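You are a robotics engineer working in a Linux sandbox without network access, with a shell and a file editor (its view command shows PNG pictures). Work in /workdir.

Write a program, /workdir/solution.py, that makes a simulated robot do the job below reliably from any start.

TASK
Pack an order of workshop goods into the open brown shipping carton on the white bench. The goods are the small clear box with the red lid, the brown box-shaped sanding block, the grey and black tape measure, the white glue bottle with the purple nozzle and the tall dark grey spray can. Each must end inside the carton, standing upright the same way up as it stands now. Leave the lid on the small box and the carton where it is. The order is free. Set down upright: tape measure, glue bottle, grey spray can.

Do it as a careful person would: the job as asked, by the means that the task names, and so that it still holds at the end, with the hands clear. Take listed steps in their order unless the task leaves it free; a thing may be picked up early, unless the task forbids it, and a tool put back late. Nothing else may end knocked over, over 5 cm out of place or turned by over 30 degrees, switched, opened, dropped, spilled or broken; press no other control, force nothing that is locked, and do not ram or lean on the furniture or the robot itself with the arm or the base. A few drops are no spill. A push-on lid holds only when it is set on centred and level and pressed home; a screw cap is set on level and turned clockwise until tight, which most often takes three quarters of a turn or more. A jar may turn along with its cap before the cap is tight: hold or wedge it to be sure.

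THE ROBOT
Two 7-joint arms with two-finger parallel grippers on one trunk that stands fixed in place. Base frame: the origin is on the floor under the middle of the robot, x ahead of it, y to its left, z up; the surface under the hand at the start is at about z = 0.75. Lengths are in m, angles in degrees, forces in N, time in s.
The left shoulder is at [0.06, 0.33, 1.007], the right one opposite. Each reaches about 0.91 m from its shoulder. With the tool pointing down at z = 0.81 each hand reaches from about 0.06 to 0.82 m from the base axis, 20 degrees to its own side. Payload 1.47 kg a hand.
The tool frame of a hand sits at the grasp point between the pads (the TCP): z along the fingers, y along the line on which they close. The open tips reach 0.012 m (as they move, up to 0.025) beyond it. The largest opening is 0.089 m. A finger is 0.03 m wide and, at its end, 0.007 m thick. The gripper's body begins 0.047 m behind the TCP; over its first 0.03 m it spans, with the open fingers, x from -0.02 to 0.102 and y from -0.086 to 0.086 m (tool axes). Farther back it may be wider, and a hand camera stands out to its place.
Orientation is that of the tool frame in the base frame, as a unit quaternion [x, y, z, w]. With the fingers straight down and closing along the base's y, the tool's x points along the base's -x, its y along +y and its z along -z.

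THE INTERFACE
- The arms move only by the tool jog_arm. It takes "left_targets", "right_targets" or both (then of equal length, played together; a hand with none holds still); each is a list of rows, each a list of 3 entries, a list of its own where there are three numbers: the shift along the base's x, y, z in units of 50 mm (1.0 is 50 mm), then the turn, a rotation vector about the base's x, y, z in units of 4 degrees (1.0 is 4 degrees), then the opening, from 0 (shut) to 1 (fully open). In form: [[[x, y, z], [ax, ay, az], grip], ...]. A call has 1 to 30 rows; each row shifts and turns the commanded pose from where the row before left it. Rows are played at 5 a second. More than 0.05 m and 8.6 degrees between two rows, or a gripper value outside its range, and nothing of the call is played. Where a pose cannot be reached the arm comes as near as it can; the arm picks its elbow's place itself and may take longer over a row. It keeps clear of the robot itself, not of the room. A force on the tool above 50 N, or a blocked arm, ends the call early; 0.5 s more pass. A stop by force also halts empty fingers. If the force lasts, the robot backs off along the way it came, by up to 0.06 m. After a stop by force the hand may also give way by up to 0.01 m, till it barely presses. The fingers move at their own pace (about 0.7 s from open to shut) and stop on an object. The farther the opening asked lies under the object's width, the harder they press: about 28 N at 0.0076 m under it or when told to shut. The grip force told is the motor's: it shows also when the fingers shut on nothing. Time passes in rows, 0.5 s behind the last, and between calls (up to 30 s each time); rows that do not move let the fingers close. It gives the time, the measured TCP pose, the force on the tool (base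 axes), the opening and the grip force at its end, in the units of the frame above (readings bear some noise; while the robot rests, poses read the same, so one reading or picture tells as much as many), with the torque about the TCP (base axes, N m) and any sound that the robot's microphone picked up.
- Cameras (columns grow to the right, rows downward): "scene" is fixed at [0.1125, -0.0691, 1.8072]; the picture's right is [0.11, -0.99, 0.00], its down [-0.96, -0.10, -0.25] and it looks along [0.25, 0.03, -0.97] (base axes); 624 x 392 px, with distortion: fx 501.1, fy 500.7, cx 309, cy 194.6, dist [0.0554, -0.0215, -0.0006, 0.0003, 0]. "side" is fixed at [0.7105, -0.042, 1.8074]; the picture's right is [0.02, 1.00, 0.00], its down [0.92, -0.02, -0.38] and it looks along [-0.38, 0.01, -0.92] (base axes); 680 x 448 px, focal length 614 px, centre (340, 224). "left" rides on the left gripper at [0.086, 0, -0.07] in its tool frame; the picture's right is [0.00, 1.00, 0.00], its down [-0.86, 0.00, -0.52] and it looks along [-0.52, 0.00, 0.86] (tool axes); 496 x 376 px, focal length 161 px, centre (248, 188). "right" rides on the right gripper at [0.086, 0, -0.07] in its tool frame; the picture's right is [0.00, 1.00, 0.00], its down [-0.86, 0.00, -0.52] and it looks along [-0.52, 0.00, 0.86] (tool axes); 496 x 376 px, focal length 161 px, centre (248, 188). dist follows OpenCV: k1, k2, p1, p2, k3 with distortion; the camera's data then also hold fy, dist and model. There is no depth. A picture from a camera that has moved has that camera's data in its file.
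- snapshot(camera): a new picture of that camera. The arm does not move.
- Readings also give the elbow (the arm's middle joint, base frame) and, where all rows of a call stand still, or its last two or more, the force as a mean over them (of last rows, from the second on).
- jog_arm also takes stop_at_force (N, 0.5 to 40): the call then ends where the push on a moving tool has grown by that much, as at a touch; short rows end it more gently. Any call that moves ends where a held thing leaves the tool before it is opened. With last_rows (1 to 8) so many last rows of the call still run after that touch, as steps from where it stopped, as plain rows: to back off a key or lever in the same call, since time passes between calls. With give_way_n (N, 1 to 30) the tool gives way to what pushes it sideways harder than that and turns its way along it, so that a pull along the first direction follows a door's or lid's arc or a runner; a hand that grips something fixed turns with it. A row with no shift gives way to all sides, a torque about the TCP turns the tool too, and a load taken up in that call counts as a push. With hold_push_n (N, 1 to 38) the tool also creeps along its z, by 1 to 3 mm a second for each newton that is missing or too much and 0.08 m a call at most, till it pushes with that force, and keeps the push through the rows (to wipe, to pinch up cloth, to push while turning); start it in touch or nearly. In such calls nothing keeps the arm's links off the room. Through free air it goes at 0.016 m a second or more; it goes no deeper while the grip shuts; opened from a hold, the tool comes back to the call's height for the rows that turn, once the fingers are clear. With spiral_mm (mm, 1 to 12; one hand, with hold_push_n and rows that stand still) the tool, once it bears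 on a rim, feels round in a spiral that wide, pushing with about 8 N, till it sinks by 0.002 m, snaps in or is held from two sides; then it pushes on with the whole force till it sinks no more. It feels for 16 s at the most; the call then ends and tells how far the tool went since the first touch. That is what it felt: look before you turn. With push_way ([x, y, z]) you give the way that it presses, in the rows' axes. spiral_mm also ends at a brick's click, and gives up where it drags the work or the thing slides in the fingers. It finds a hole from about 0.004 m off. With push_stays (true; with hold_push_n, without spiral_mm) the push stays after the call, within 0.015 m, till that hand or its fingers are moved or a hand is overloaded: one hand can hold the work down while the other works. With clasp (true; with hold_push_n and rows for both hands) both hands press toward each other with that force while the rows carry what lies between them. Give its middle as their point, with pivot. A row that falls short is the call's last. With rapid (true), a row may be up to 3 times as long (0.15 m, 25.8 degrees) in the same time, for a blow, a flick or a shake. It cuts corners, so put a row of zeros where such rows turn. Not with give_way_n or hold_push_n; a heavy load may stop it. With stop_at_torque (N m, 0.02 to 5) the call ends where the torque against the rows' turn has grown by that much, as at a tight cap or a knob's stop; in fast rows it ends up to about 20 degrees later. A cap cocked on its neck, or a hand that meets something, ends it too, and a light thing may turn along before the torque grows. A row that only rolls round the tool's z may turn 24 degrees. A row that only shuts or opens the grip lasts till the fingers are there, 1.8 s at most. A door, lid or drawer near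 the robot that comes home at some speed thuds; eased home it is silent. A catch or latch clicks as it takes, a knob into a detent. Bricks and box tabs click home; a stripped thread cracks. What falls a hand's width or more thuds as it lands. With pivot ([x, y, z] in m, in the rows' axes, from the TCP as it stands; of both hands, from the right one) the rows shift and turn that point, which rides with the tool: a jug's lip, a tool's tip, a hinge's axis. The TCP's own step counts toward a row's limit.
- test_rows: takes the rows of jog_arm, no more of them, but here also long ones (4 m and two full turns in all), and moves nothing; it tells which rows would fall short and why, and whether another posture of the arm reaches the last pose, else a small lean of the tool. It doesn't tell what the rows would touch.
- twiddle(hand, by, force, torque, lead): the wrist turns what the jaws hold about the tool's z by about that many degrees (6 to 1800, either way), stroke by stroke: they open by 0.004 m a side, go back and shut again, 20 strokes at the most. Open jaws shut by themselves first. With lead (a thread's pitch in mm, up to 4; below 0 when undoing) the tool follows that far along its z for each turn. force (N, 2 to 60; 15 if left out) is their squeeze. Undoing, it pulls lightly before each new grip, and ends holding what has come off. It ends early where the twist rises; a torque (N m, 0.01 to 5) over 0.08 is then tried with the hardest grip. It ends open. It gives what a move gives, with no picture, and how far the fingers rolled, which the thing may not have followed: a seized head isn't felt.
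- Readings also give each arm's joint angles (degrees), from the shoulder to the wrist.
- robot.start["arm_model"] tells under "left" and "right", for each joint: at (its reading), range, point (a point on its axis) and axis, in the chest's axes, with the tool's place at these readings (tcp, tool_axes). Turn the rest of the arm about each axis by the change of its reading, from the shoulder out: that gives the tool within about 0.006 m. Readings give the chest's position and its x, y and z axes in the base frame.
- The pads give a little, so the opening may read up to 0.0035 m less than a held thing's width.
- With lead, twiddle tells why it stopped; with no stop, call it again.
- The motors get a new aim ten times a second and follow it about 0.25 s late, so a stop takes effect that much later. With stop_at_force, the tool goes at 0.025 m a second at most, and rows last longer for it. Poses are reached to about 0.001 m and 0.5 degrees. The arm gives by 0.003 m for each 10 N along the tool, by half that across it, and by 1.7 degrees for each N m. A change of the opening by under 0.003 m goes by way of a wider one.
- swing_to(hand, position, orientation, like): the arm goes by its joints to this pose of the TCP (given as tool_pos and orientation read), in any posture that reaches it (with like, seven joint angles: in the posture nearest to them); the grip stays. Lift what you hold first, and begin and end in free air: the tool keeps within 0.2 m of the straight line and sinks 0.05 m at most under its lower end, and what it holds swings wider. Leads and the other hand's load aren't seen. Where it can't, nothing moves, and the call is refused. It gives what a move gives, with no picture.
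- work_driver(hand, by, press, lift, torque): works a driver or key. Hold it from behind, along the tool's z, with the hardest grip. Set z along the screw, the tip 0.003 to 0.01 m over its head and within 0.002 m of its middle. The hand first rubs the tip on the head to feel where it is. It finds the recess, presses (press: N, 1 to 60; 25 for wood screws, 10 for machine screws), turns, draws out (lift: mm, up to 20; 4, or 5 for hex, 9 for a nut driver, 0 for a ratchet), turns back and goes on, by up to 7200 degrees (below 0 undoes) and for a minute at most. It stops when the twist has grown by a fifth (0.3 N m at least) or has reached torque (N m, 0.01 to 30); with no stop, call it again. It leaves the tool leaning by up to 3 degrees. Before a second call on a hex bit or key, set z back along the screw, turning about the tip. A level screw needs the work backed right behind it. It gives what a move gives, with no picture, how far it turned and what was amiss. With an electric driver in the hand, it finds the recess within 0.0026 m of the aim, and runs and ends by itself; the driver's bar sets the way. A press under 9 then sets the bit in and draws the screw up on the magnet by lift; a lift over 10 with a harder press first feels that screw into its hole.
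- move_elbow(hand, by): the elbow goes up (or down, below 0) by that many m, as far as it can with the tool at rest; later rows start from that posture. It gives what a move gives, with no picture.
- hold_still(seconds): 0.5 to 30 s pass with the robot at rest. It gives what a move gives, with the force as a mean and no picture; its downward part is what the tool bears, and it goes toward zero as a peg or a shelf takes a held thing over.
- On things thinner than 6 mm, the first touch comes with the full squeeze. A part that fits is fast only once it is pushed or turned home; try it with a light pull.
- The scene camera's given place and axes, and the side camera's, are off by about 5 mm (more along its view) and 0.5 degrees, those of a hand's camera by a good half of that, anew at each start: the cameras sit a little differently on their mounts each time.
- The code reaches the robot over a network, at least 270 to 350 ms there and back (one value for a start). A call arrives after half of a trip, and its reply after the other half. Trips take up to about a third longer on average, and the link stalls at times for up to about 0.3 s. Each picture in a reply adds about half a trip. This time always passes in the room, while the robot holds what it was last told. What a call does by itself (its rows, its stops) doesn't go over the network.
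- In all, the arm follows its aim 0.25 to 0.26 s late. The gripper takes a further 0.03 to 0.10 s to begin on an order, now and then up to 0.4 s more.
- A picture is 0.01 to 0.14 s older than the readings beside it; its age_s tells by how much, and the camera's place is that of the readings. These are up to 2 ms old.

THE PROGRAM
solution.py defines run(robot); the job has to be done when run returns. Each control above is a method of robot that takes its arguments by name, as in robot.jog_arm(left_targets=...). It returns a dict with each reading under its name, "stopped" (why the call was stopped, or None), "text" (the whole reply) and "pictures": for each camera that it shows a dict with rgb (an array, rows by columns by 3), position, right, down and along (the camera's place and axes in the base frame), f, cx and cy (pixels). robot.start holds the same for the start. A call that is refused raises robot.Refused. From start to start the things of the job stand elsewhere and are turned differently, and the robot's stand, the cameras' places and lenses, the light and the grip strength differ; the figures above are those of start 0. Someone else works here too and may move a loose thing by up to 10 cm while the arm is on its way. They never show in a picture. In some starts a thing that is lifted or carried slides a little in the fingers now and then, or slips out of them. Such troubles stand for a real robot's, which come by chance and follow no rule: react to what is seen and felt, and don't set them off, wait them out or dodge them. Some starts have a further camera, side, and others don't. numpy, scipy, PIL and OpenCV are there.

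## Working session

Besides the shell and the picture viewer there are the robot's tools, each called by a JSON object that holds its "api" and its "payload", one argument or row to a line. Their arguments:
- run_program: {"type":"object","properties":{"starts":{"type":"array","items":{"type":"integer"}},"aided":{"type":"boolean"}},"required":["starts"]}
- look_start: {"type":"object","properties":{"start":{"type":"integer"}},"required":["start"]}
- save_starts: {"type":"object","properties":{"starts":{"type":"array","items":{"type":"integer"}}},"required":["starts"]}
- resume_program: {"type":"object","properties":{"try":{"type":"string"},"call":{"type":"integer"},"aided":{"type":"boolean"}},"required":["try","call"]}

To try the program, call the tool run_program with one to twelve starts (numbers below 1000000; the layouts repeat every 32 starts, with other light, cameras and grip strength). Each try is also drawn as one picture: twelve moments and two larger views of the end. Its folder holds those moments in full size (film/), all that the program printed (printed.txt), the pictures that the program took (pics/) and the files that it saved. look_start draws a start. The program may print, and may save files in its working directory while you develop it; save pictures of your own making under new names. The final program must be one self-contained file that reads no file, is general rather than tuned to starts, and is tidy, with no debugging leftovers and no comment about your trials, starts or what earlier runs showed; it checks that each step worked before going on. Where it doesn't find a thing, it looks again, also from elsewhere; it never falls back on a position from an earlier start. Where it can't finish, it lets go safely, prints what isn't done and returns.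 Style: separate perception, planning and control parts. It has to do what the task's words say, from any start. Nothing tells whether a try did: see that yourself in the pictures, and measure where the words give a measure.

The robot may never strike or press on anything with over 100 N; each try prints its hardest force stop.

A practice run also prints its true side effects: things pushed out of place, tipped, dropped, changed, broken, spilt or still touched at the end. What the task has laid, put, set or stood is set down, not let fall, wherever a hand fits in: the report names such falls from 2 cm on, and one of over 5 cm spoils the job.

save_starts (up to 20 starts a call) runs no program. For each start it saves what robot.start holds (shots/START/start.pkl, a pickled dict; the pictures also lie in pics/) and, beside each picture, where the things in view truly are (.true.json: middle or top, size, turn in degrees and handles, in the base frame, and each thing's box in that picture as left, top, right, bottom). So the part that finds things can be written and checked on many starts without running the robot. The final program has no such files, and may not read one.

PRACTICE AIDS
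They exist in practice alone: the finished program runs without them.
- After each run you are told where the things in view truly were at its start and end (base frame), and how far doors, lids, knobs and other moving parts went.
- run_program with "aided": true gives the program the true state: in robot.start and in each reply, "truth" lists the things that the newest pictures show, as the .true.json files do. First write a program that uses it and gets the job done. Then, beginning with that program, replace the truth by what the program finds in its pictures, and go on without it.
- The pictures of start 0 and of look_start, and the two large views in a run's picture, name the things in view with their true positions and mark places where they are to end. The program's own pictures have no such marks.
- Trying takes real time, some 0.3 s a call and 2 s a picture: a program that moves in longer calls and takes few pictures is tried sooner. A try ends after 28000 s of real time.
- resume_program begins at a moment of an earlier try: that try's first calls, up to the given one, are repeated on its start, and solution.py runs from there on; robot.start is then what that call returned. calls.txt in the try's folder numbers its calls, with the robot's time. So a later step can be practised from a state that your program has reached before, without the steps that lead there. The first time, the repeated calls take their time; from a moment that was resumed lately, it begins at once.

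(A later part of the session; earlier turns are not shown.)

{"api": "run_program", "payload": {
  "starts": [98,100,101,102,103,104,105,106,107,108,109,111],
  "aided": false
}}

```text
start 98: the simulator could not run this start; take another

start 100: the program ran to its end; ended at 482 s after 166 calls; force stops 0; side effects: none; picture: runs/033_start100/film.png
truly, at the start (base frame, m): peg box middle [0.35, -0.29, 0.78], turned -90.0 degrees; carton top [0.62, -0.101, 0.756], turned -90.0 degrees; sanding block middle [0.357, -0.081, 0.765], turned 35.0 degrees; tape measure middle [0.542, 0.134, 0.783], turned 39.0 degrees; glue bottle middle [0.434, 0.436, 0.837], turned 135.0 degrees; grey primer can middle [0.382, 0.025, 0.857], turned -133.0 degrees; open cardboard box middle [0.617, -0.104, 0.86], turned -90.0 degrees; lid middle [0.35, -0.29, 0.809], turned -90.0 degrees; measuring jug middle [0.685, 0.29, 0.822], turned -30.0 degrees; tiny coir wisp middle [0.266, -0.398, 0.754]; latex dish middle [0.7, 0.116, 0.775], turned -90.0 degrees; pale coir ply middle [0.415, -0.479, 0.752], its own corners [[0.246, -0.415, 0.752], [0.249, -0.514, 0.752], [0.582, -0.576, 0.752], [0.587, -0.393, 0.752]], 100% lying open; long coir sheet middle [0.425, -0.479, 0.751], its own corners [[0.226, -0.414, 0.751], [0.228, -0.514, 0.751], [0.622, -0.576, 0.751], [0.629, -0.396, 0.751]], 100% lying open
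truly, at the end (base frame, m): peg box middle [0.655, -0.052, 0.786], turned -105.0 degrees; carton top [0.62, -0.101, 0.756], turned -90.0 degrees; sanding block middle [0.589, -0.191, 0.771], turned 75.0 degrees; tape measure middle [0.563, -0.02, 0.789], turned -30.0 degrees; glue bottle middle [0.677, -0.203, 0.843], turned -47.0 degrees; grey primer can middle [0.546, -0.086, 0.863], turned -133.0 degrees; narrow coir offcut middle [0.305, -0.632, 0.753], its own corners [[0.263, -0.627, 0.753], [0.275, -0.659, 0.753], [0.343, -0.635, 0.753], [0.339, -0.608, 0.753]], 100% lying open; pointed coir offcut middle [0.267, -0.632, 0.751], its own corners [[0.189, -0.634, 0.751], [0.189, -0.64, 0.751], [0.347, -0.633, 0.751], [0.342, -0.604, 0.751]], 100% lying open; coir fluff middle [0.237, -0.733, 0.758]; shaggy coir mat middle [0.367, -0.718, 0.751], its own corners [[0.171, -0.682, 0.748], [0.178, -0.755, 0.749], [0.558, -0.761, 0.752], [0.563, -0.676, 0.752]], 100% lying open; pale coir ply middle [0.415, -0.479, 0.752], its own corners [[0.246, -0.415, 0.752], [0.249, -0.514, 0.752], [0.582, -0.576, 0.752], [0.587, -0.393, 0.752]], 100% lying open; long coir sheet middle [0.425, -0.479, 0.751], its own corners [[0.226, -0.414, 0.751], [0.228, -0.514, 0.751], [0.622, -0.576, 0.751], [0.629, -0.396, 0.751]], 100% lying open; tiny coir wisp middle [0.266, -0.398, 0.754]
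All goods stand in the carton.

start 101: the program ran to its end; ended at 396 s after 127 calls; force stops 0; side effects: none; picture: runs/033_start101/film.png
truly, at the start (base frame, m): peg box middle [0.35, -0.34, 0.78], turned -90.0 degrees; carton top [0.67, -0.217, 0.756], turned -24.0 degrees; sanding block middle [0.343, -0.119, 0.765], turned -170.0 degrees; tape measure middle [0.35, -0.005, 0.783], turned 109.0 degrees; glue bottle middle [0.495, 0.133, 0.837], turned -114.0 degrees; grey primer can middle [0.41, 0.226, 0.857], turned -135.0 degrees; lid middle [0.35, -0.34, 0.809], turned -90.0 degrees; measuring jug middle [0.685, 0.24, 0.822], turned -30.0 degrees; latex dish middle [0.7, 0.065, 0.775], turned -90.0 degrees; open cardboard box middle [0.671, -0.221, 0.86], turned -24.0 degrees; tiny coir wisp middle [0.266, -0.448, 0.754]; pale coir ply middle [0.415, -0.529, 0.752], its own corners [[0.246, -0.465, 0.752], [0.249, -0.564, 0.752], [0.582, -0.626, 0.752], [0.587, -0.443, 0.752]], 100% lying open; long coir sheet middle [0.425, -0.529, 0.751], its own corners [[0.226, -0.464, 0.751], [0.228, -0.564, 0.751], [0.622, -0.626, 0.751], [0.629, -0.446, 0.751]], 100% lying open
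truly, at the end (base frame, m): peg box middle [0.71, -0.282, 0.786], turned 142.0 degrees; carton top [0.67, -0.217, 0.756], turned -24.0 degrees; sanding block middle [0.585, -0.192, 0.771], turned 141.0 degrees; tape measure middle [0.648, -0.145, 0.789], turned 112.0 degrees; glue bottle middle [0.762, -0.173, 0.843], turned -124.0 degrees; grey primer can middle [0.565, -0.265, 0.863], turned -144.0 degrees; narrow coir offcut middle [0.305, -0.682, 0.753], its own corners [[0.263, -0.677, 0.753], [0.275, -0.709, 0.753], [0.343, -0.685, 0.753], [0.339, -0.658, 0.753]], 100% lying open; pointed coir offcut middle [0.267, -0.682, 0.751], its own corners [[0.189, -0.684, 0.751], [0.189, -0.69, 0.751], [0.347, -0.683, 0.751], [0.342, -0.654, 0.751]], 100% lying open; pale coir ply middle [0.415, -0.529, 0.752], its own corners [[0.246, -0.465, 0.752], [0.249, -0.564, 0.752], [0.582, -0.626, 0.752], [0.587, -0.443, 0.752]], 100% lying open; tiny coir wisp middle [0.266, -0.448, 0.754]; long coir sheet middle [0.425, -0.529, 0.751], its own corners [[0.226, -0.464, 0.751], [0.228, -0.564, 0.751], [0.622, -0.626, 0.751], [0.629, -0.446, 0.751]], 100% lying open; coir fluff middle [0.237, -0.783, 0.758]; shaggy coir mat middle [0.367, -0.768, 0.751], its own corners [[0.171, -0.732, 0.748], [0.178, -0.805, 0.749], [0.558, -0.811, 0.752], [0.563, -0.726, 0.752]], 100% lying open
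All goods stand in the carton.

start 102: the program ran to its end; ended at 539 s after 183 calls; force stops 0; side effects: none; picture: runs/033_start102/film.png
truly, at the start (base frame, m): peg box middle [0.35, -0.34, 0.78], turned -90.0 degrees; carton top [0.671, -0.213, 0.756], turned 174.0 degrees; sanding block middle [0.355, -0.2, 0.765], turned 11.0 degrees; tape measure middle [0.395, 0.007, 0.783], turned 67.0 degrees; glue bottle middle [0.477, 0.378, 0.837], turned -17.0 degrees; grey primer can middle [0.373, 0.257, 0.857], turned 167.0 degrees; lid middle [0.35, -0.34, 0.809], turned -90.0 degrees; open cardboard box middle [0.669, -0.21, 0.86], turned 174.0 degrees; tiny coir wisp middle [0.266, -0.448, 0.754]; pale coir ply middle [0.415, -0.529, 0.752], its own corners [[0.246, -0.465, 0.752], [0.249, -0.564, 0.752], [0.582, -0.626, 0.752], [0.587, -0.443, 0.752]], 100% lying open; long coir sheet middle [0.425, -0.529, 0.751], its own corners [[0.226, -0.464, 0.751], [0.228, -0.564, 0.751], [0.622, -0.626, 0.751], [0.629, -0.446, 0.751]], 100% lying open; measuring jug middle [0.685, 0.24, 0.822], turned -30.0 degrees; latex dish middle [0.7, 0.065, 0.775], turned -90.0 degrees
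truly, at the end (base frame, m): peg box middle [0.718, -0.262, 0.786], turned 159.0 degrees; carton top [0.671, -0.213, 0.756], turned 174.0 degrees; sanding block middle [0.603, -0.157, 0.771], turned -51.0 degrees; tape measure middle [0.563, -0.263, 0.789], turned 39.0 degrees; glue bottle middle [0.775, -0.165, 0.843], turned -125.0 degrees; grey primer can middle [0.694, -0.145, 0.863], turned 161.0 degrees; narrow coir offcut middle [0.305, -0.682, 0.753], its own corners [[0.263, -0.677, 0.753], [0.275, -0.709, 0.753], [0.343, -0.685, 0.753], [0.339, -0.658, 0.753]], 100% lying open; pointed coir offcut middle [0.267, -0.682, 0.751], its own corners [[0.189, -0.684, 0.751], [0.189, -0.69, 0.751], [0.347, -0.683, 0.751], [0.342, -0.654, 0.751]], 100% lying open; pale coir ply middle [0.415, -0.529, 0.752], its own corners [[0.246, -0.465, 0.752], [0.249, -0.564, 0.752], [0.582, -0.626, 0.752], [0.587, -0.443, 0.752]], 100% lying open; tiny coir wisp middle [0.266, -0.448, 0.754]; long coir sheet middle [0.425, -0.529, 0.751], its own corners [[0.226, -0.464, 0.751], [0.228, -0.564, 0.751], [0.622, -0.626, 0.751], [0.629, -0.446, 0.751]], 100% lying open; coir fluff middle [0.237, -0.783, 0.758]; shaggy coir mat middle [0.367, -0.768, 0.751], its own corners [[0.171, -0.732, 0.748], [0.178, -0.805, 0.749], [0.558, -0.811, 0.752], [0.563, -0.726, 0.752]], 100% lying open
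Looking again: the tape measure slipped out of the fingers.
All goods stand in the carton.

start 103: the program ran to its end; ended at 392 s after 126 calls; force stops 0; side effects: none; picture: runs/033_start103/film.png
truly, at the start (base frame, m): peg box middle [0.35, -0.34, 0.78], turned -90.0 degrees; carton top [0.638, -0.272, 0.756], turned -4.0 degrees; sanding block middle [0.343, -0.18, 0.765], turned -44.0 degrees; tape measure middle [0.412, -0.008, 0.783], turned 76.0 degrees; glue bottle middle [0.418, 0.387, 0.837], turned -56.0 degrees; grey primer can middle [0.501, 0.071, 0.857], turned 179.0 degrees; lid middle [0.35, -0.34, 0.809], turned -90.0 degrees; open cardboard box middle [0.64, -0.275, 0.86], turned -4.0 degrees; tiny coir wisp middle [0.266, -0.448, 0.754]; pale coir ply middle [0.415, -0.529, 0.752], its own corners [[0.246, -0.465, 0.752], [0.249, -0.564, 0.752], [0.582, -0.626, 0.752], [0.587, -0.443, 0.752]], 100% lying open; long coir sheet middle [0.425, -0.529, 0.751], its own corners [[0.226, -0.464, 0.751], [0.228, -0.564, 0.751], [0.622, -0.626, 0.751], [0.629, -0.446, 0.751]], 100% lying open; latex dish middle [0.7, 0.065, 0.775], turned -90.0 degrees; measuring jug middle [0.685, 0.24, 0.822], turned -30.0 degrees; narrow coir offcut middle [0.305, -0.682, 0.753], its own corners [[0.263, -0.677, 0.753], [0.275, -0.709, 0.753], [0.343, -0.685, 0.753], [0.339, -0.658, 0.753]], 100% lying open
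truly, at the end (base frame, m): peg box middle [0.584, -0.314, 0.786], turned -169.0 degrees; carton top [0.638, -0.272, 0.756], turned -4.0 degrees; sanding block middle [0.715, -0.227, 0.771], turned 41.0 degrees; tape measure middle [0.559, -0.219, 0.789], turned 131.0 degrees; glue bottle middle [0.731, -0.322, 0.843], turned -141.0 degrees; grey primer can middle [0.627, -0.195, 0.863], turned -170.0 degrees; narrow coir offcut middle [0.305, -0.682, 0.753], its own corners [[0.263, -0.677, 0.753], [0.275, -0.709, 0.753], [0.343, -0.685, 0.753], [0.339, -0.658, 0.753]], 100% lying open; pointed coir offcut middle [0.267, -0.682, 0.751], its own corners [[0.189, -0.684, 0.751], [0.189, -0.69, 0.751], [0.347, -0.683, 0.751], [0.342, -0.654, 0.751]], 100% lying open; pale coir ply middle [0.415, -0.529, 0.752], its own corners [[0.246, -0.465, 0.752], [0.249, -0.564, 0.752], [0.582, -0.626, 0.752], [0.587, -0.443, 0.752]], 100% lying open; tiny coir wisp middle [0.266, -0.448, 0.754]; long coir sheet middle [0.425, -0.529, 0.751], its own corners [[0.226, -0.464, 0.751], [0.228, -0.564, 0.751], [0.622, -0.626, 0.751], [0.629, -0.446, 0.751]], 100% lying open; coir fluff middle [0.237, -0.783, 0.758]; shaggy coir mat middle [0.367, -0.768, 0.751], its own corners [[0.171, -0.732, 0.748], [0.178, -0.805, 0.749], [0.558, -0.811, 0.752], [0.563, -0.726, 0.752]], 100% lying open
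All goods stand in the carton.

start 104: the program did not end by itself; ended at 378 s after 130 calls; force stops 0; side effects: none; picture: runs/033_start104/film.png
truly, at the start (base frame, m): peg box middle [0.35, -0.34, 0.78], turned -90.0 degrees; carton top [0.713, -0.227, 0.756], turned 91.0 degrees; sanding block middle [0.399, -0.17, 0.765], turned 172.0 degrees; tape measure middle [0.472, 0.135, 0.783], turned 24.0 degrees; glue bottle middle [0.486, 0.304, 0.837], turned -58.0 degrees; grey primer can middle [0.39, -0.085, 0.857], turned 74.0 degrees; lid middle [0.35, -0.34, 0.809], turned -90.0 degrees; tiny coir wisp middle [0.266, -0.448, 0.754]; pale coir ply middle [0.415, -0.529, 0.752], its own corners [[0.246, -0.465, 0.752], [0.249, -0.564, 0.752], [0.582, -0.626, 0.752], [0.587, -0.443, 0.752]], 100% lying open; long coir sheet middle [0.425, -0.529, 0.751], its own corners [[0.226, -0.464, 0.751], [0.228, -0.564, 0.751], [0.622, -0.626, 0.751], [0.629, -0.446, 0.751]], 100% lying open; measuring jug middle [0.685, 0.24, 0.822], turned -30.0 degrees; open cardboard box middle [0.716, -0.225, 0.86], turned 91.0 degrees; latex dish middle [0.7, 0.065, 0.775], turned -90.0 degrees
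truly, at the end (base frame, m): peg box middle [0.666, -0.166, 0.786], turned 106.0 degrees; carton top [0.713, -0.227, 0.756], turned 91.0 degrees; sanding block middle [0.688, -0.318, 0.771], turned 106.0 degrees; tape measure middle [0.763, -0.276, 0.789], turned -59.0 degrees; glue bottle middle [0.495, 0.308, 0.837], turned -67.0 degrees; grey primer can middle [0.39, -0.085, 0.857], turned 74.0 degrees; open cardboard box middle [0.716, -0.225, 0.86], turned 91.0 degrees; lid middle [0.666, -0.166, 0.815], turned 106.0 degrees
Looking again: the small box with the red lid is no longer between the fingers.
Looking again: the glue bottle slipped out of the fingers.

start 105: the program ran to its end; ended at 1488 s after 491 calls; force stops 0; side effects: none; picture: runs/033_start105/film.png
truly, at the start (base frame, m): peg box middle [0.35, -0.29, 0.78], turned -90.0 degrees; carton top [0.645, -0.142, 0.756], turned -180.0 degrees; sanding block middle [0.343, -0.121, 0.765], turned -140.0 degrees; tape measure middle [0.322, 0.046, 0.783], turned -166.0 degrees; glue bottle middle [0.433, 0.223, 0.837], turned 97.0 degrees; grey primer can middle [0.422, 0.324, 0.857], turned 147.0 degrees; lid middle [0.35, -0.29, 0.809], turned -90.0 degrees; open cardboard box middle [0.643, -0.139, 0.86], turned -180.0 degrees; tiny coir wisp middle [0.266, -0.398, 0.754]; pale coir ply middle [0.415, -0.479, 0.752], its own corners [[0.246, -0.415, 0.752], [0.249, -0.514, 0.752], [0.582, -0.576, 0.752], [0.587, -0.393, 0.752]], 100% lying open; long coir sheet middle [0.425, -0.479, 0.751], its own corners [[0.226, -0.414, 0.751], [0.228, -0.514, 0.751], [0.622, -0.576, 0.751], [0.629, -0.396, 0.751]], 100% lying open; measuring jug middle [0.685, 0.29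, 0.822], turned -30.0 degrees
truly, at the end (base frame, m): peg box middle [0.713, -0.099, 0.786], turned 16.0 degrees; sanding block middle [0.575, -0.192, 0.771], turned -120.0 degrees; tape measure middle [0.554, -0.084, 0.789], turned -45.0 degrees; glue bottle middle [0.689, -0.214, 0.843], turned -54.0 degrees; grey primer can middle [0.763, -0.187, 0.863], turned 53.0 degrees; narrow coir offcut middle [0.305, -0.632, 0.753], its own corners [[0.263, -0.627, 0.753], [0.275, -0.659, 0.753], [0.343, -0.635, 0.753], [0.339, -0.608, 0.753]], 100% lying open; pointed coir offcut middle [0.267, -0.632, 0.751], its own corners [[0.189, -0.634, 0.751], [0.189, -0.64, 0.751], [0.347, -0.633, 0.751], [0.342, -0.604, 0.751]], 100% lying open; coir fluff middle [0.237, -0.733, 0.758]; shaggy coir mat middle [0.367, -0.718, 0.751], its own corners [[0.171, -0.682, 0.748], [0.178, -0.755, 0.749], [0.558, -0.761, 0.752], [0.563, -0.676, 0.752]], 100% lying open; pale coir ply middle [0.415, -0.479, 0.752], its own corners [[0.246, -0.415, 0.752], [0.249, -0.514, 0.752], [0.582, -0.576, 0.752], [0.587, -0.393, 0.752]], 100% lying open; long coir sheet middle [0.425, -0.479, 0.751], its own corners [[0.226, -0.414, 0.751], [0.228, -0.514, 0.751], [0.622, -0.576, 0.751], [0.629, -0.396, 0.751]], 100% lying open; tiny coir wisp middle [0.266, -0.398, 0.754]
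Looking again: the tape measure slipped out of the fingers.
Looking again: the tape measure slipped out of the fingers.
Looking again: the glue bottle slipped out of the fingers.
Looking again: the tape measure slipped out of the fingers.
Looking again: the glue bottle did not follow the fingertips.
Looking again: the glue bottle is at another place now.
Looking again: the glue bottle slipped out of the fingers.
Looking again: the glue bottle did not follow the fingertips.
Looking again: the glue bottle slipped out of the fingers.
Looking again: the glue bottle is not seen standing where it was put.
Looking again: the glue bottle slipped out of the fingers.
All goods stand in the carton.

start 106: the program ran to its end; ended at 387 s after 127 calls; force stops 0; side effects: none; picture: runs/033_start106/film.png
truly, at the start (base frame, m): peg box middle [0.35, -0.29, 0.78], turned -90.0 degrees; carton top [0.662, -0.17, 0.756], turned 94.0 degrees; sanding block middle [0.368, -0.011, 0.765], turned -88.0 degrees; tape measure middle [0.471, 0.16, 0.783], turned 73.0 degrees; glue bottle middle [0.398, 0.318, 0.837], turned 165.0 degrees; grey primer can middle [0.461, 0.033, 0.857], turned -142.0 degrees; lid middle [0.35, -0.29, 0.809], turned -90.0 degrees; open cardboard box middle [0.665, -0.168, 0.86], turned 94.0 degrees; measuring jug middle [0.685, 0.29, 0.822], turned -30.0 degrees; tiny coir wisp middle [0.266, -0.398, 0.754]; latex dish middle [0.7, 0.115, 0.775], turned -90.0 degrees; pale coir ply middle [0.415, -0.479, 0.752], its own corners [[0.246, -0.415, 0.752], [0.249, -0.514, 0.752], [0.582, -0.576, 0.752], [0.587, -0.393, 0.752]], 100% lying open; long coir sheet middle [0.425, -0.479, 0.751], its own corners [[0.226, -0.414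, 0.751], [0.228, -0.514, 0.751], [0.622, -0.576, 0.751], [0.629, -0.396, 0.751]], 100% lying open
truly, at the end (base frame, m): peg box middle [0.704, -0.106, 0.786], turned -102.0 degrees; carton top [0.662, -0.17, 0.756], turned 94.0 degrees; sanding block middle [0.629, -0.247, 0.771], turned 49.0 degrees; tape measure middle [0.601, -0.107, 0.789], turned -11.0 degrees; glue bottle middle [0.724, -0.264, 0.843], turned 118.0 degrees; grey primer can middle [0.593, -0.177, 0.863], turned -131.0 degrees; narrow coir offcut middle [0.305, -0.632, 0.753], its own corners [[0.263, -0.627, 0.753], [0.275, -0.659, 0.753], [0.343, -0.635, 0.753], [0.339, -0.608, 0.753]], 100% lying open; pointed coir offcut middle [0.267, -0.632, 0.751], its own corners [[0.189, -0.634, 0.751], [0.189, -0.64, 0.751], [0.347, -0.633, 0.751], [0.342, -0.604, 0.751]], 100% lying open; coir fluff middle [0.237, -0.733, 0.758]; shaggy coir mat middle [0.367, -0.718, 0.751], its own corners [[0.171, -0.682, 0.748], [0.178, -0.755, 0.749], [0.558, -0.761, 0.752], [0.563, -0.676, 0.752]], 100% lying open; pale coir ply middle [0.415, -0.479, 0.752], its own corners [[0.246, -0.415, 0.752], [0.249, -0.514, 0.752], [0.582, -0.576, 0.752], [0.587, -0.393, 0.752]], 100% lying open; long coir sheet middle [0.425, -0.479, 0.751], its own corners [[0.226, -0.414, 0.751], [0.228, -0.514, 0.751], [0.622, -0.576, 0.751], [0.629, -0.396, 0.751]], 100% lying open; tiny coir wisp middle [0.266, -0.398, 0.754]
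All goods stand in the carton.

start 107: the program ran to its end; ended at 452 s after 147 calls; force stops 0; side effects: none; picture: runs/033_start107/film.png
truly, at the start (base frame, m): peg box middle [0.35, -0.39, 0.78], turned -90.0 degrees; carton top [0.694, -0.227, 0.756], turned -4.0 degrees; sanding block middle [0.33, -0.204, 0.765], turned 179.0 degrees; tape measure middle [0.349, -0.11, 0.783], turned 167.0 degrees; glue bottle middle [0.551, 0.039, 0.837], turned 48.0 degrees; grey primer can middle [0.426, 0.044, 0.857], turned -86.0 degrees; lid middle [0.35, -0.39, 0.809], turned -90.0 degrees; pale coir ply middle [0.415, -0.579, 0.752], its own corners [[0.246, -0.515, 0.752], [0.249, -0.614, 0.752], [0.582, -0.676, 0.752], [0.587, -0.493, 0.752]], 100% lying open; long coir sheet middle [0.425, -0.579, 0.751], its own corners [[0.226, -0.514, 0.751], [0.228, -0.614, 0.751], [0.622, -0.676, 0.751], [0.629, -0.496, 0.751]], 100% lying open; tiny coir wisp middle [0.266, -0.498, 0.754]; measuring jug middle [0.685, 0.19, 0.822], turned -30.0 degrees; open cardboard box middle [0.696, -0.23, 0.86], turned -4.0 degrees; latex dish middle [0.7, 0.015, 0.775], turned -90.0 degrees
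truly, at the end (base frame, m): carton top [0.694, -0.227, 0.756], turned -4.0 degrees; sanding block middle [0.617, -0.261, 0.771], turned -140.0 degrees; tape measure middle [0.74, -0.288, 0.789], turned 101.0 degrees; glue bottle middle [0.62, -0.157, 0.843], turned 61.0 degrees; grey primer can middle [0.804, -0.28, 0.863], turned -78.0 degrees; tiny coir wisp middle [0.266, -0.498, 0.754]; narrow coir offcut middle [0.305, -0.732, 0.753], its own corners [[0.263, -0.727, 0.753], [0.275, -0.759, 0.753], [0.343, -0.735, 0.753], [0.339, -0.708, 0.753]], 100% lying open; pointed coir offcut middle [0.267, -0.732, 0.751], its own corners [[0.189, -0.734, 0.751], [0.189, -0.74, 0.751], [0.347, -0.733, 0.751], [0.342, -0.704, 0.751]], 100% lying open; pale coir ply middle [0.415, -0.579, 0.752], its own corners [[0.246, -0.515, 0.752], [0.249, -0.614, 0.752], [0.582, -0.676, 0.752], [0.587, -0.493, 0.752]], 100% lying open; long coir sheet middle [0.425, -0.579, 0.751], its own corners [[0.226, -0.514, 0.751], [0.228, -0.614, 0.751], [0.622, -0.676, 0.751], [0.629, -0.496, 0.751]], 100% lying open
All goods stand in the carton.

start 108: the program ran to its end; ended at 469 s after 151 calls; force stops 0; side effects: none; picture: runs/033_start108/film.png
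truly, at the start (base frame, m): peg box middle [0.35, -0.34, 0.78], turned -90.0 degrees; carton top [0.65, -0.225, 0.756], turned 93.0 degrees; sanding block middle [0.35, -0.16, 0.765], turned -90.0 degrees; tape measure middle [0.397, -0.062, 0.783], turned -166.0 degrees; glue bottle middle [0.491, 0.297, 0.837], turned 62.0 degrees; grey primer can middle [0.383, 0.173, 0.857], turned -85.0 degrees; lid middle [0.35, -0.34, 0.809], turned -90.0 degrees; open cardboard box middle [0.653, -0.223, 0.86], turned 93.0 degrees; pale coir ply middle [0.415, -0.529, 0.752], its own corners [[0.246, -0.465, 0.752], [0.249, -0.564, 0.752], [0.582, -0.626, 0.752], [0.587, -0.443, 0.752]], 100% lying open; long coir sheet middle [0.425, -0.529, 0.751], its own corners [[0.226, -0.464, 0.751], [0.228, -0.564, 0.751], [0.622, -0.626, 0.751], [0.629, -0.446, 0.751]], 100% lying open; tiny coir wisp middle [0.266, -0.448, 0.754]; measuring jug middle [0.685, 0.24, 0.822], turned -30.0 degrees; latex dish middle [0.7, 0.065, 0.775], turned -90.0 degrees
truly, at the end (base frame, m): peg box middle [0.697, -0.278, 0.786], turned -72.0 degrees; carton top [0.65, -0.225, 0.756], turned 93.0 degrees; sanding block middle [0.626, -0.138, 0.771], turned -72.0 degrees; tape measure middle [0.595, -0.297, 0.789], turned 17.0 degrees; glue bottle middle [0.703, -0.113, 0.843], turned 52.0 degrees; grey primer can middle [0.58, -0.232, 0.863], turned -116.0 degrees; narrow coir offcut middle [0.305, -0.682, 0.753], its own corners [[0.263, -0.677, 0.753], [0.275, -0.709, 0.753], [0.343, -0.685, 0.753], [0.339, -0.658, 0.753]], 100% lying open; pointed coir offcut middle [0.267, -0.682, 0.751], its own corners [[0.189, -0.684, 0.751], [0.189, -0.69, 0.751], [0.347, -0.683, 0.751], [0.342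, -0.654, 0.751]], 100% lying open; pale coir ply middle [0.415, -0.529, 0.752], its own corners [[0.246, -0.465, 0.752], [0.249, -0.564, 0.752], [0.582, -0.626, 0.752], [0.587, -0.443, 0.752]], 100% lying open; tiny coir wisp middle [0.266, -0.448, 0.754]; long coir sheet middle [0.425, -0.529, 0.751], its own corners [[0.226, -0.464, 0.751], [0.228, -0.564, 0.751], [0.622, -0.626, 0.751], [0.629, -0.446, 0.751]], 100% lying open; coir fluff middle [0.237, -0.783, 0.758]; shaggy coir mat middle [0.367, -0.768, 0.751], its own corners [[0.171, -0.732, 0.748], [0.178, -0.805, 0.749], [0.558, -0.811, 0.752], [0.563, -0.726, 0.752]], 100% lying open
Looking again: the spray can is not seen standing where it was put.
All goods stand in the carton.

start 109: the program ran to its end; ended at 375 s after 126 calls; force stops 0; side effects: none; picture: runs/033_start109/film.png
truly, at the start (base frame, m): peg box middle [0.35, -0.34, 0.78], turned -90.0 degrees; carton top [0.664, -0.208, 0.756], turned -19.0 degrees; sanding block middle [0.36, -0.085, 0.765], turned -170.0 degrees; tape measure middle [0.343, 0.048, 0.783], turned -143.0 degrees; glue bottle middle [0.365, 0.32, 0.837], turned 110.0 degrees; grey primer can middle [0.522, 0.081, 0.857], turned 67.0 degrees; lid middle [0.35, -0.34, 0.809], turned -90.0 degrees; open cardboard box middle [0.665, -0.211, 0.86], turned -19.0 degrees; tiny coir wisp middle [0.266, -0.448, 0.754]; measuring jug middle [0.685, 0.24, 0.822], turned -30.0 degrees; pale coir ply middle [0.415, -0.529, 0.752], its own corners [[0.246, -0.465, 0.752], [0.249, -0.564, 0.752], [0.582, -0.626, 0.752], [0.587, -0.443, 0.752]], 100% lying open; long coir sheet middle [0.425, -0.529, 0.751], its own corners [[0.226, -0.464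, 0.751], [0.228, -0.564, 0.751], [0.622, -0.626, 0.751], [0.629, -0.446, 0.751]], 100% lying open
truly, at the end (base frame, m): peg box middle [0.711, -0.277, 0.786], turned 146.0 degrees; carton top [0.664, -0.208, 0.756], turned -19.0 degrees; sanding block middle [0.609, -0.147, 0.771], turned 116.0 degrees; tape measure middle [0.751, -0.172, 0.789], turned 56.0 degrees; glue bottle middle [0.689, -0.142, 0.843], turned 98.0 degrees; grey primer can middle [0.575, -0.243, 0.863], turned 78.0 degrees; narrow coir offcut middle [0.305, -0.682, 0.753], its own corners [[0.263, -0.677, 0.753], [0.275, -0.709, 0.753], [0.343, -0.685, 0.753], [0.339, -0.658, 0.753]], 100% lying open; pointed coir offcut middle [0.267, -0.682, 0.751], its own corners [[0.189, -0.684, 0.751], [0.189, -0.69, 0.751], [0.347, -0.683, 0.751], [0.342, -0.654, 0.751]], 100% lying open; tiny coir wisp middle [0.266, -0.448, 0.754]; pale coir ply middle [0.415, -0.529, 0.752], its own corners [[0.246, -0.465, 0.752], [0.249, -0.564, 0.752], [0.582, -0.626, 0.752], [0.587, -0.443, 0.752]], 100% lying open; long coir sheet middle [0.425, -0.529, 0.751], its own corners [[0.226, -0.464, 0.751], [0.228, -0.564, 0.751], [0.622, -0.626, 0.751], [0.629, -0.446, 0.751]], 100% lying open; coir fluff middle [0.237, -0.783, 0.758]; shaggy coir mat middle [0.367, -0.768, 0.751], its own corners [[0.171, -0.732, 0.748], [0.178, -0.805, 0.749], [0.558, -0.811, 0.752], [0.563, -0.726, 0.752]], 100% lying open
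All goods stand in the carton.

start 111: the program ran to its end; ended at 503 s after 160 calls; force stops 0; side effects: none; picture: runs/033_start111/film.png
truly, at the start (base frame, m): peg box middle [0.35, -0.39, 0.78], turned -90.0 degrees; carton top [0.69, -0.323, 0.756], turned -176.0 degrees; sanding block middle [0.43, -0.129, 0.765], turned -78.0 degrees; tape measure middle [0.527, -0.096, 0.783], turned -155.0 degrees; glue bottle middle [0.518, 0.142, 0.837], turned -38.0 degrees; grey primer can middle [0.511, -0.009, 0.857], turned 119.0 degrees; lid middle [0.35, -0.39, 0.809], turned -90.0 degrees; pale coir ply middle [0.415, -0.579, 0.752], its own corners [[0.246, -0.515, 0.752], [0.249, -0.614, 0.752], [0.582, -0.676, 0.752], [0.587, -0.493, 0.752]], 100% lying open; long coir sheet middle [0.425, -0.579, 0.751], its own corners [[0.226, -0.514, 0.751], [0.228, -0.614, 0.751], [0.622, -0.676, 0.751], [0.629, -0.496, 0.751]], 100% lying open; open cardboard box middle [0.688, -0.32, 0.86], turned -176.0 degrees; measuring jug middle [0.685, 0.19, 0.822], turned -30.0 degrees; latex dish middle [0.7, 0.015, 0.775], turned -90.0 degrees; tiny coir wisp middle [0.266, -0.498, 0.754]; narrow coir offcut middle [0.305, -0.732, 0.753], its own corners [[0.263, -0.727, 0.753], [0.275, -0.759, 0.753], [0.343, -0.735, 0.753], [0.339, -0.708, 0.753]], 100% lying open; fine coir wisp middle [0.609, -0.74, 0.754]; pointed coir offcut middle [0.267, -0.732, 0.751], its own corners [[0.189, -0.734, 0.751], [0.189, -0.74, 0.751], [0.347, -0.733, 0.751], [0.342, -0.704, 0.751]], 100% lying open
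truly, at the end (base frame, m): carton top [0.69, -0.323, 0.756], turned -176.0 degrees; sanding block middle [0.611, -0.281, 0.771], turned -41.0 degrees; tape measure middle [0.593, -0.38, 0.789], turned -146.0 degrees; glue bottle middle [0.782, -0.263, 0.843], turned 36.0 degrees; grey primer can middle [0.703, -0.254, 0.863], turned 123.0 degrees; tiny coir wisp middle [0.266, -0.498, 0.754]; narrow coir offcut middle [0.305, -0.732, 0.753], its own corners [[0.263, -0.727, 0.753], [0.275, -0.759, 0.753], [0.343, -0.735, 0.753], [0.339, -0.708, 0.753]], 100% lying open; pale coir ply middle [0.415, -0.579, 0.752], its own corners [[0.246, -0.515, 0.752], [0.249, -0.614, 0.752], [0.582, -0.676, 0.752], [0.587, -0.493, 0.752]], 100% lying open; pointed coir offcut middle [0.267, -0.732, 0.751], its own corners [[0.189, -0.734, 0.751], [0.189, -0.74, 0.751], [0.347, -0.733, 0.751], [0.342, -0.704, 0.751]], 100% lying open; long coir sheet middle [0.425, -0.579, 0.751], its own corners [[0.226, -0.514, 0.751], [0.228, -0.614, 0.751], [0.622, -0.676, 0.751], [0.629, -0.496, 0.751]], 100% lying open
Looking again: the sanding block is no longer between the fingers.
Looking again: the sanding block is at another place now.
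All goods stand in the carton.
```

```bash
cd /workdir; ls runs/033_start104; cat runs/033_start104/printed.txt; tail -15 runs/033_start104/calls.txt | cut -c1-300; ls -la --time-style=full-iso runs/033_start104/pics | tail -8; ls -la --time-style=full-iso runs/033_start104 runs/033_start103 runs/033_start105
```

```text
calls.txt
film
film.png
pics
printed.txt
solution.py
Looking again: the small box with the red lid is no longer between the fingers.
Looking again: the glue bottle slipped out of the fingers.
116 356.5 s jog_arm
117 358.7 s jog_arm
118 360.4 s jog_arm
119 363.8 s swing_to
120 365.5 s jog_arm
121 365.9 s snapshot
122 367.5 s swing_to
123 369.2 s jog_arm
124 369.5 s snapshot
125 371.6 s swing_to
126 373.3 s jog_arm
127 373.7 s snapshot
128 375.2 s swing_to
129 377.0 s jog_arm
130 377.3 s snapshot
-rw-r--r-- 1 agent agent    201 1970-01-01 00:00:00.000000000 +0000 149_right.json
-rw-r--r-- 1 agent agent 284816 1970-01-01 00:00:00.000000000 +0000 149_right.png
-rw-r--r-- 1 agent agent    197 1970-01-01 00:00:00.000000000 +0000 152_right.json
-rw-r--r-- 1 agent agent 274659 1970-01-01 00:00:00.000000000 +0000 152_right.png
-rw-r--r-- 1 agent agent    203 1970-01-01 00:00:00.000000000 +0000 156_right.json
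-rw-r--r-- 1 agent agent 275852 1970-01-01 00:00:00.000000000 +0000 156_right.png
-rw-r--r-- 1 agent agent    204 1970-01-01 00:00:00.000000000 +0000 159_right.json
-rw-r--r-- 1 agent agent 260032 1970-01-01 00:00:00.000000000 +0000 159_right.png
runs/033_start103:
total 1828
drwxr-xr-x   4 agent agent    4096 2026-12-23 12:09:38.458508744 +0000 .
drwxr-xr-x 123 agent agent    4096 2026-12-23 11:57:57.406479175 +0000 ..
-rw-r--r--   1 agent agent    2424 1970-01-01 00:00:00.000000000 +0000 calls.txt
drwxr-xr-x   2 agent agent    4096 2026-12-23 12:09:38.406508742 +0000 film
-rw-r--r--   1 agent agent 1741593 1970-01-01 00:00:00.000000000 +0000 film.png
drwxr-xr-x   2 agent agent    4096 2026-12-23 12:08:04.538504782 +0000 pics
-rw-r--r--   1 agent agent      31 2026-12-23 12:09:06.874507412 +0000 printed.txt
-rw-r--r--   1 agent agent   98600 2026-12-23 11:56:05.746662281 +0000 solution.py

runs/033_start104:
total 1804
drwxr-xr-x   4 agent agent    4096 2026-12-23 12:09:33.066508516 +0000 .
drwxr-xr-x 123 agent agent    4096 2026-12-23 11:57:57.406479175 +0000 ..
-rw-r--r--   1 agent agent    2510 1970-01-01 00:00:00.000000000 +0000 calls.txt
drwxr-xr-x   2 agent agent    4096 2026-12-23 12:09:33.010508514 +0000 film
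-rw-r--r--   1 agent agent 1717385 1970-01-01 00:00:00.000000000 +0000 film.png
drwxr-xr-x   2 agent agent    4096 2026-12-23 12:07:49.728801618 +0000 pics
-rw-r--r--   1 agent agent     139 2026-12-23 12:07:12.474502587 +0000 printed.txt
-rw-r--r--   1 agent agent   98600 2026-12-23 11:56:06.521184675 +0000 solution.py

runs/033_start105:
total 1884
drwxr-xr-x   4 agent agent    4096 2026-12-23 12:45:47.754600241 +0000 .
drwxr-xr-x 123 agent agent    4096 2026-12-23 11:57:57.406479175 +0000 ..
-rw-r--r--   1 agent agent   10056 1970-01-01 00:00:00.000000000 +0000 calls.txt
drwxr-xr-x   2 agent agent    4096 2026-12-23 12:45:47.654600237 +0000 film
-rw-r--r--   1 agent agent 1781874 1970-01-01 00:00:00.000000000 +0000 film.png
drwxr-xr-x   2 agent agent   12288 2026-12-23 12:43:58.477808927 +0000 pics
-rw-r--r--   1 agent agent     697 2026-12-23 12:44:12.145039542 +0000 printed.txt
-rw-r--r--   1 agent agent   98600 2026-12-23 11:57:02.256364790 +0000 solution.py
```

View /workdir/runs/033_start104/film.png

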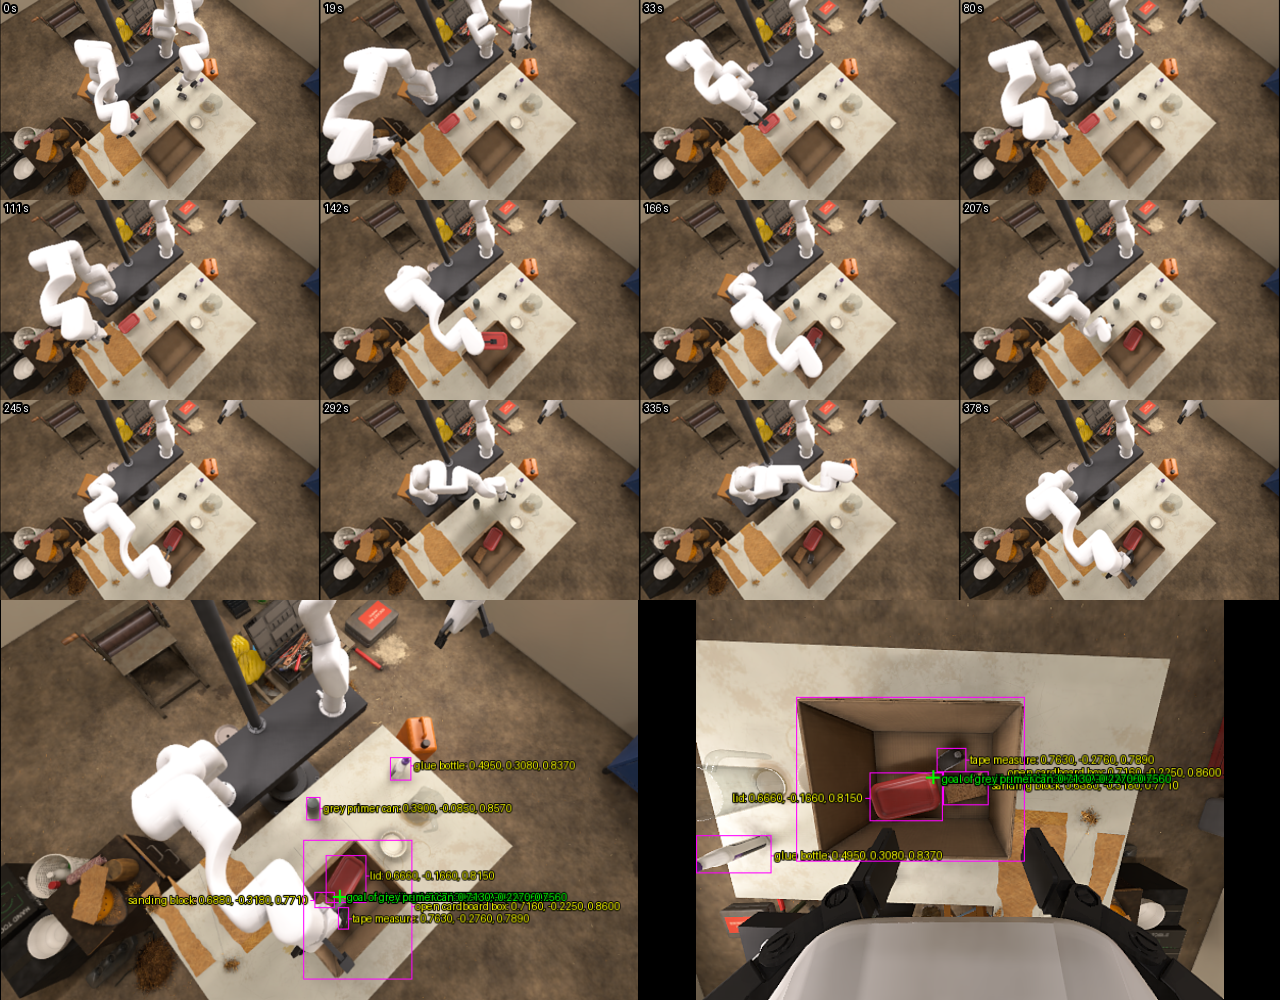

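View /workdir/runs/033_start105/film.png

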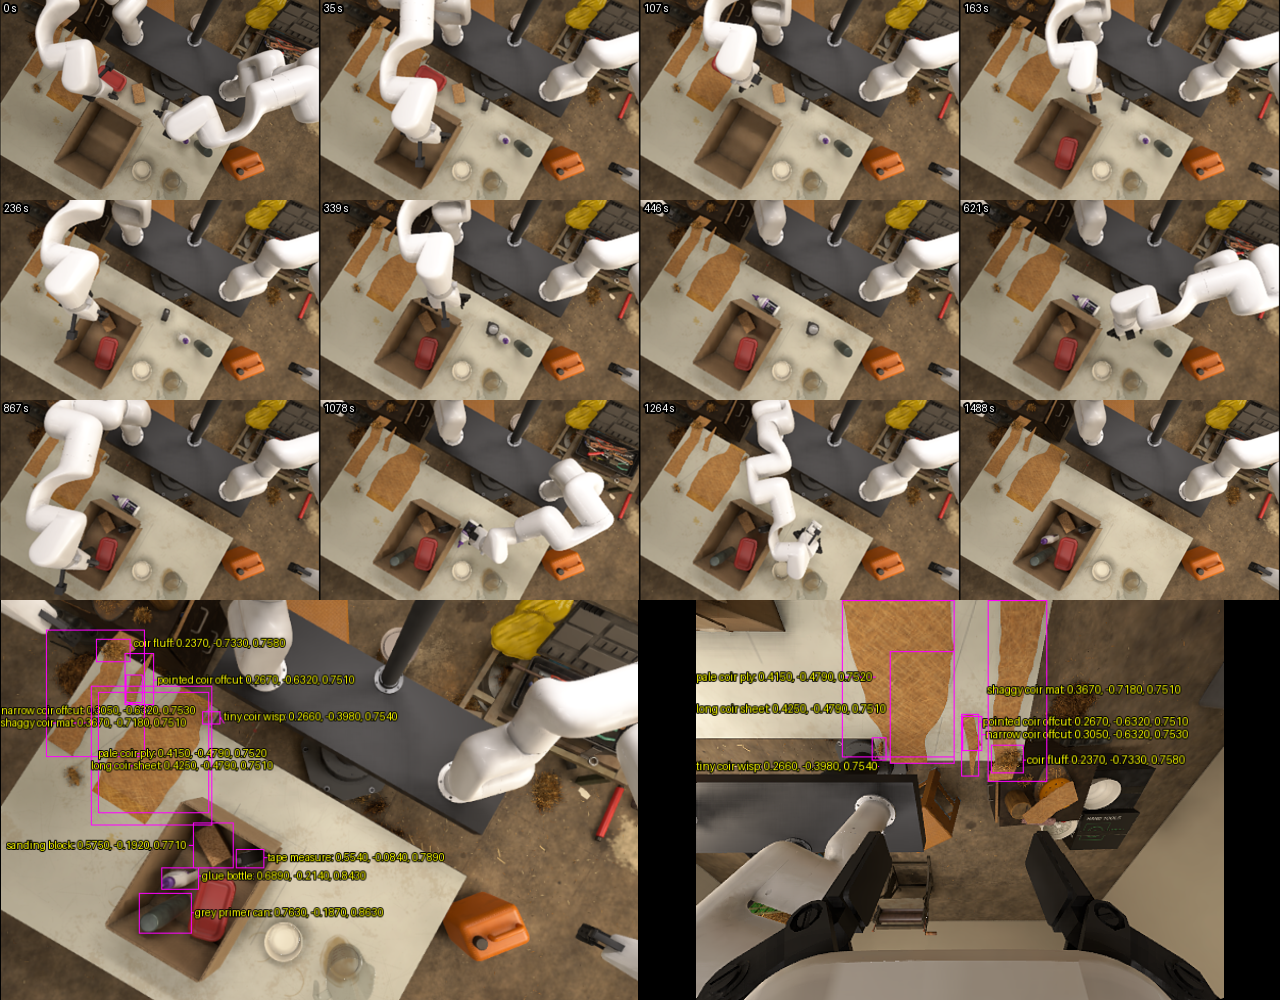

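```bash
cd /workdir && free -m; nproc; cat /sys/fs/cgroup/memory.max /sys/fs/cgroup/memory.events /sys/fs/cgroup/memory.peak 2>&1; cat /sys/fs/cgroup/memory/memory.{limit_in_bytes,max_usage_in_bytes,failcnt,oom_control} 2>&1; dmesg 2>&1 | tail -20; ulimit -a | head -20; ls runs/033_start104/pics | tr '\n' ' '; cat runs/033_start104/pics/159_right.json
```

```text
               total        used        free      shared  buff/cache   available
Mem:            3984         339        3682          13         174        3645
Swap:              0           0           0
2
cat: /sys/fs/cgroup/memory.max: No such file or directory
cat: /sys/fs/cgroup/memory.events: No such file or directory
cat: /sys/fs/cgroup/memory.peak: No such file or directory
9223372036854771712
4009992192
0
oom_kill_disable 0
under_oom 0
oom_kill 0
bash: line 211: dmesg: command not found
real-time non-blocking time  (microseconds, -R) unlimited
core file size              (blocks, -c) 0
data seg size               (kbytes, -d) unlimited
scheduling priority                 (-e) 0
file size                   (blocks, -f) unlimited
pending signals                     (-i) 15872
max locked memory           (kbytes, -l) 8192
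max memory size             (kbytes, -m) unlimited
open files                          (-n) 20000
pipe size                (512 bytes, -p) 8
POSIX message queues         (bytes, -q) 819200
real-time priority                  (-r) 0
stack size                  (kbytes, -s) 8192
cpu time                   (seconds, -t) unlimited
max user processes                  (-u) 15872
virtual memory              (kbytes, -v) unlimited
file locks                          (-x) unlimited
000_left.json 000_left.png 000_right.json 000_right.png 000_scene.json 000_scene.png 000_side.json 000_side.png 012_left.json 012_left.png 015_left.json 015_left.png 022_right.json 022_right.png 025_right.json 025_right.png 029_right.json 029_right.png 033_right.json 033_right.png 037_right.json 037_right.png 040_right.json 040_right.png 042_right.json 042_right.png 049_right.json 049_right.png 052_right.json 052_right.png 054_right.json 054_right.png 061_right.json 061_right.png 068_right.json 068_right.png 072_right.json 072_right.png 075_right.json 075_right.png 077_right.json 077_right.png 082_right.json 082_right.png 088_right.json 088_right.png 093_right.json 093_right.png 095_right.json 095_right.png 098_right.json 098_right.png 103_right.json 103_right.png 110_right.json 110_right.png 115_right.json 115_right.png 117_right.json 117_right.png 120_right.json 120_right.png 126_right.json 126_right.png 132_right.json 132_right.png 137_right.json 137_right.png 139_right.json 139_right.png 141_right.json 141_right.png 149_right.json 149_right.png 152_right.json 152_right.png 156_right.json 156_right.png 159_right.json 159_right.png {"position": [0.7478, -0.3035, 1.2353], "right": [0.0402, -0.9992, -0.0043], "down": [-0.9804, -0.0404, 0.1929], "along": [-0.1929, -0.0036, -0.9812], "f": 160.7, "cx": 248.0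, "cy": 188.0, "age_s": 0.033}
```

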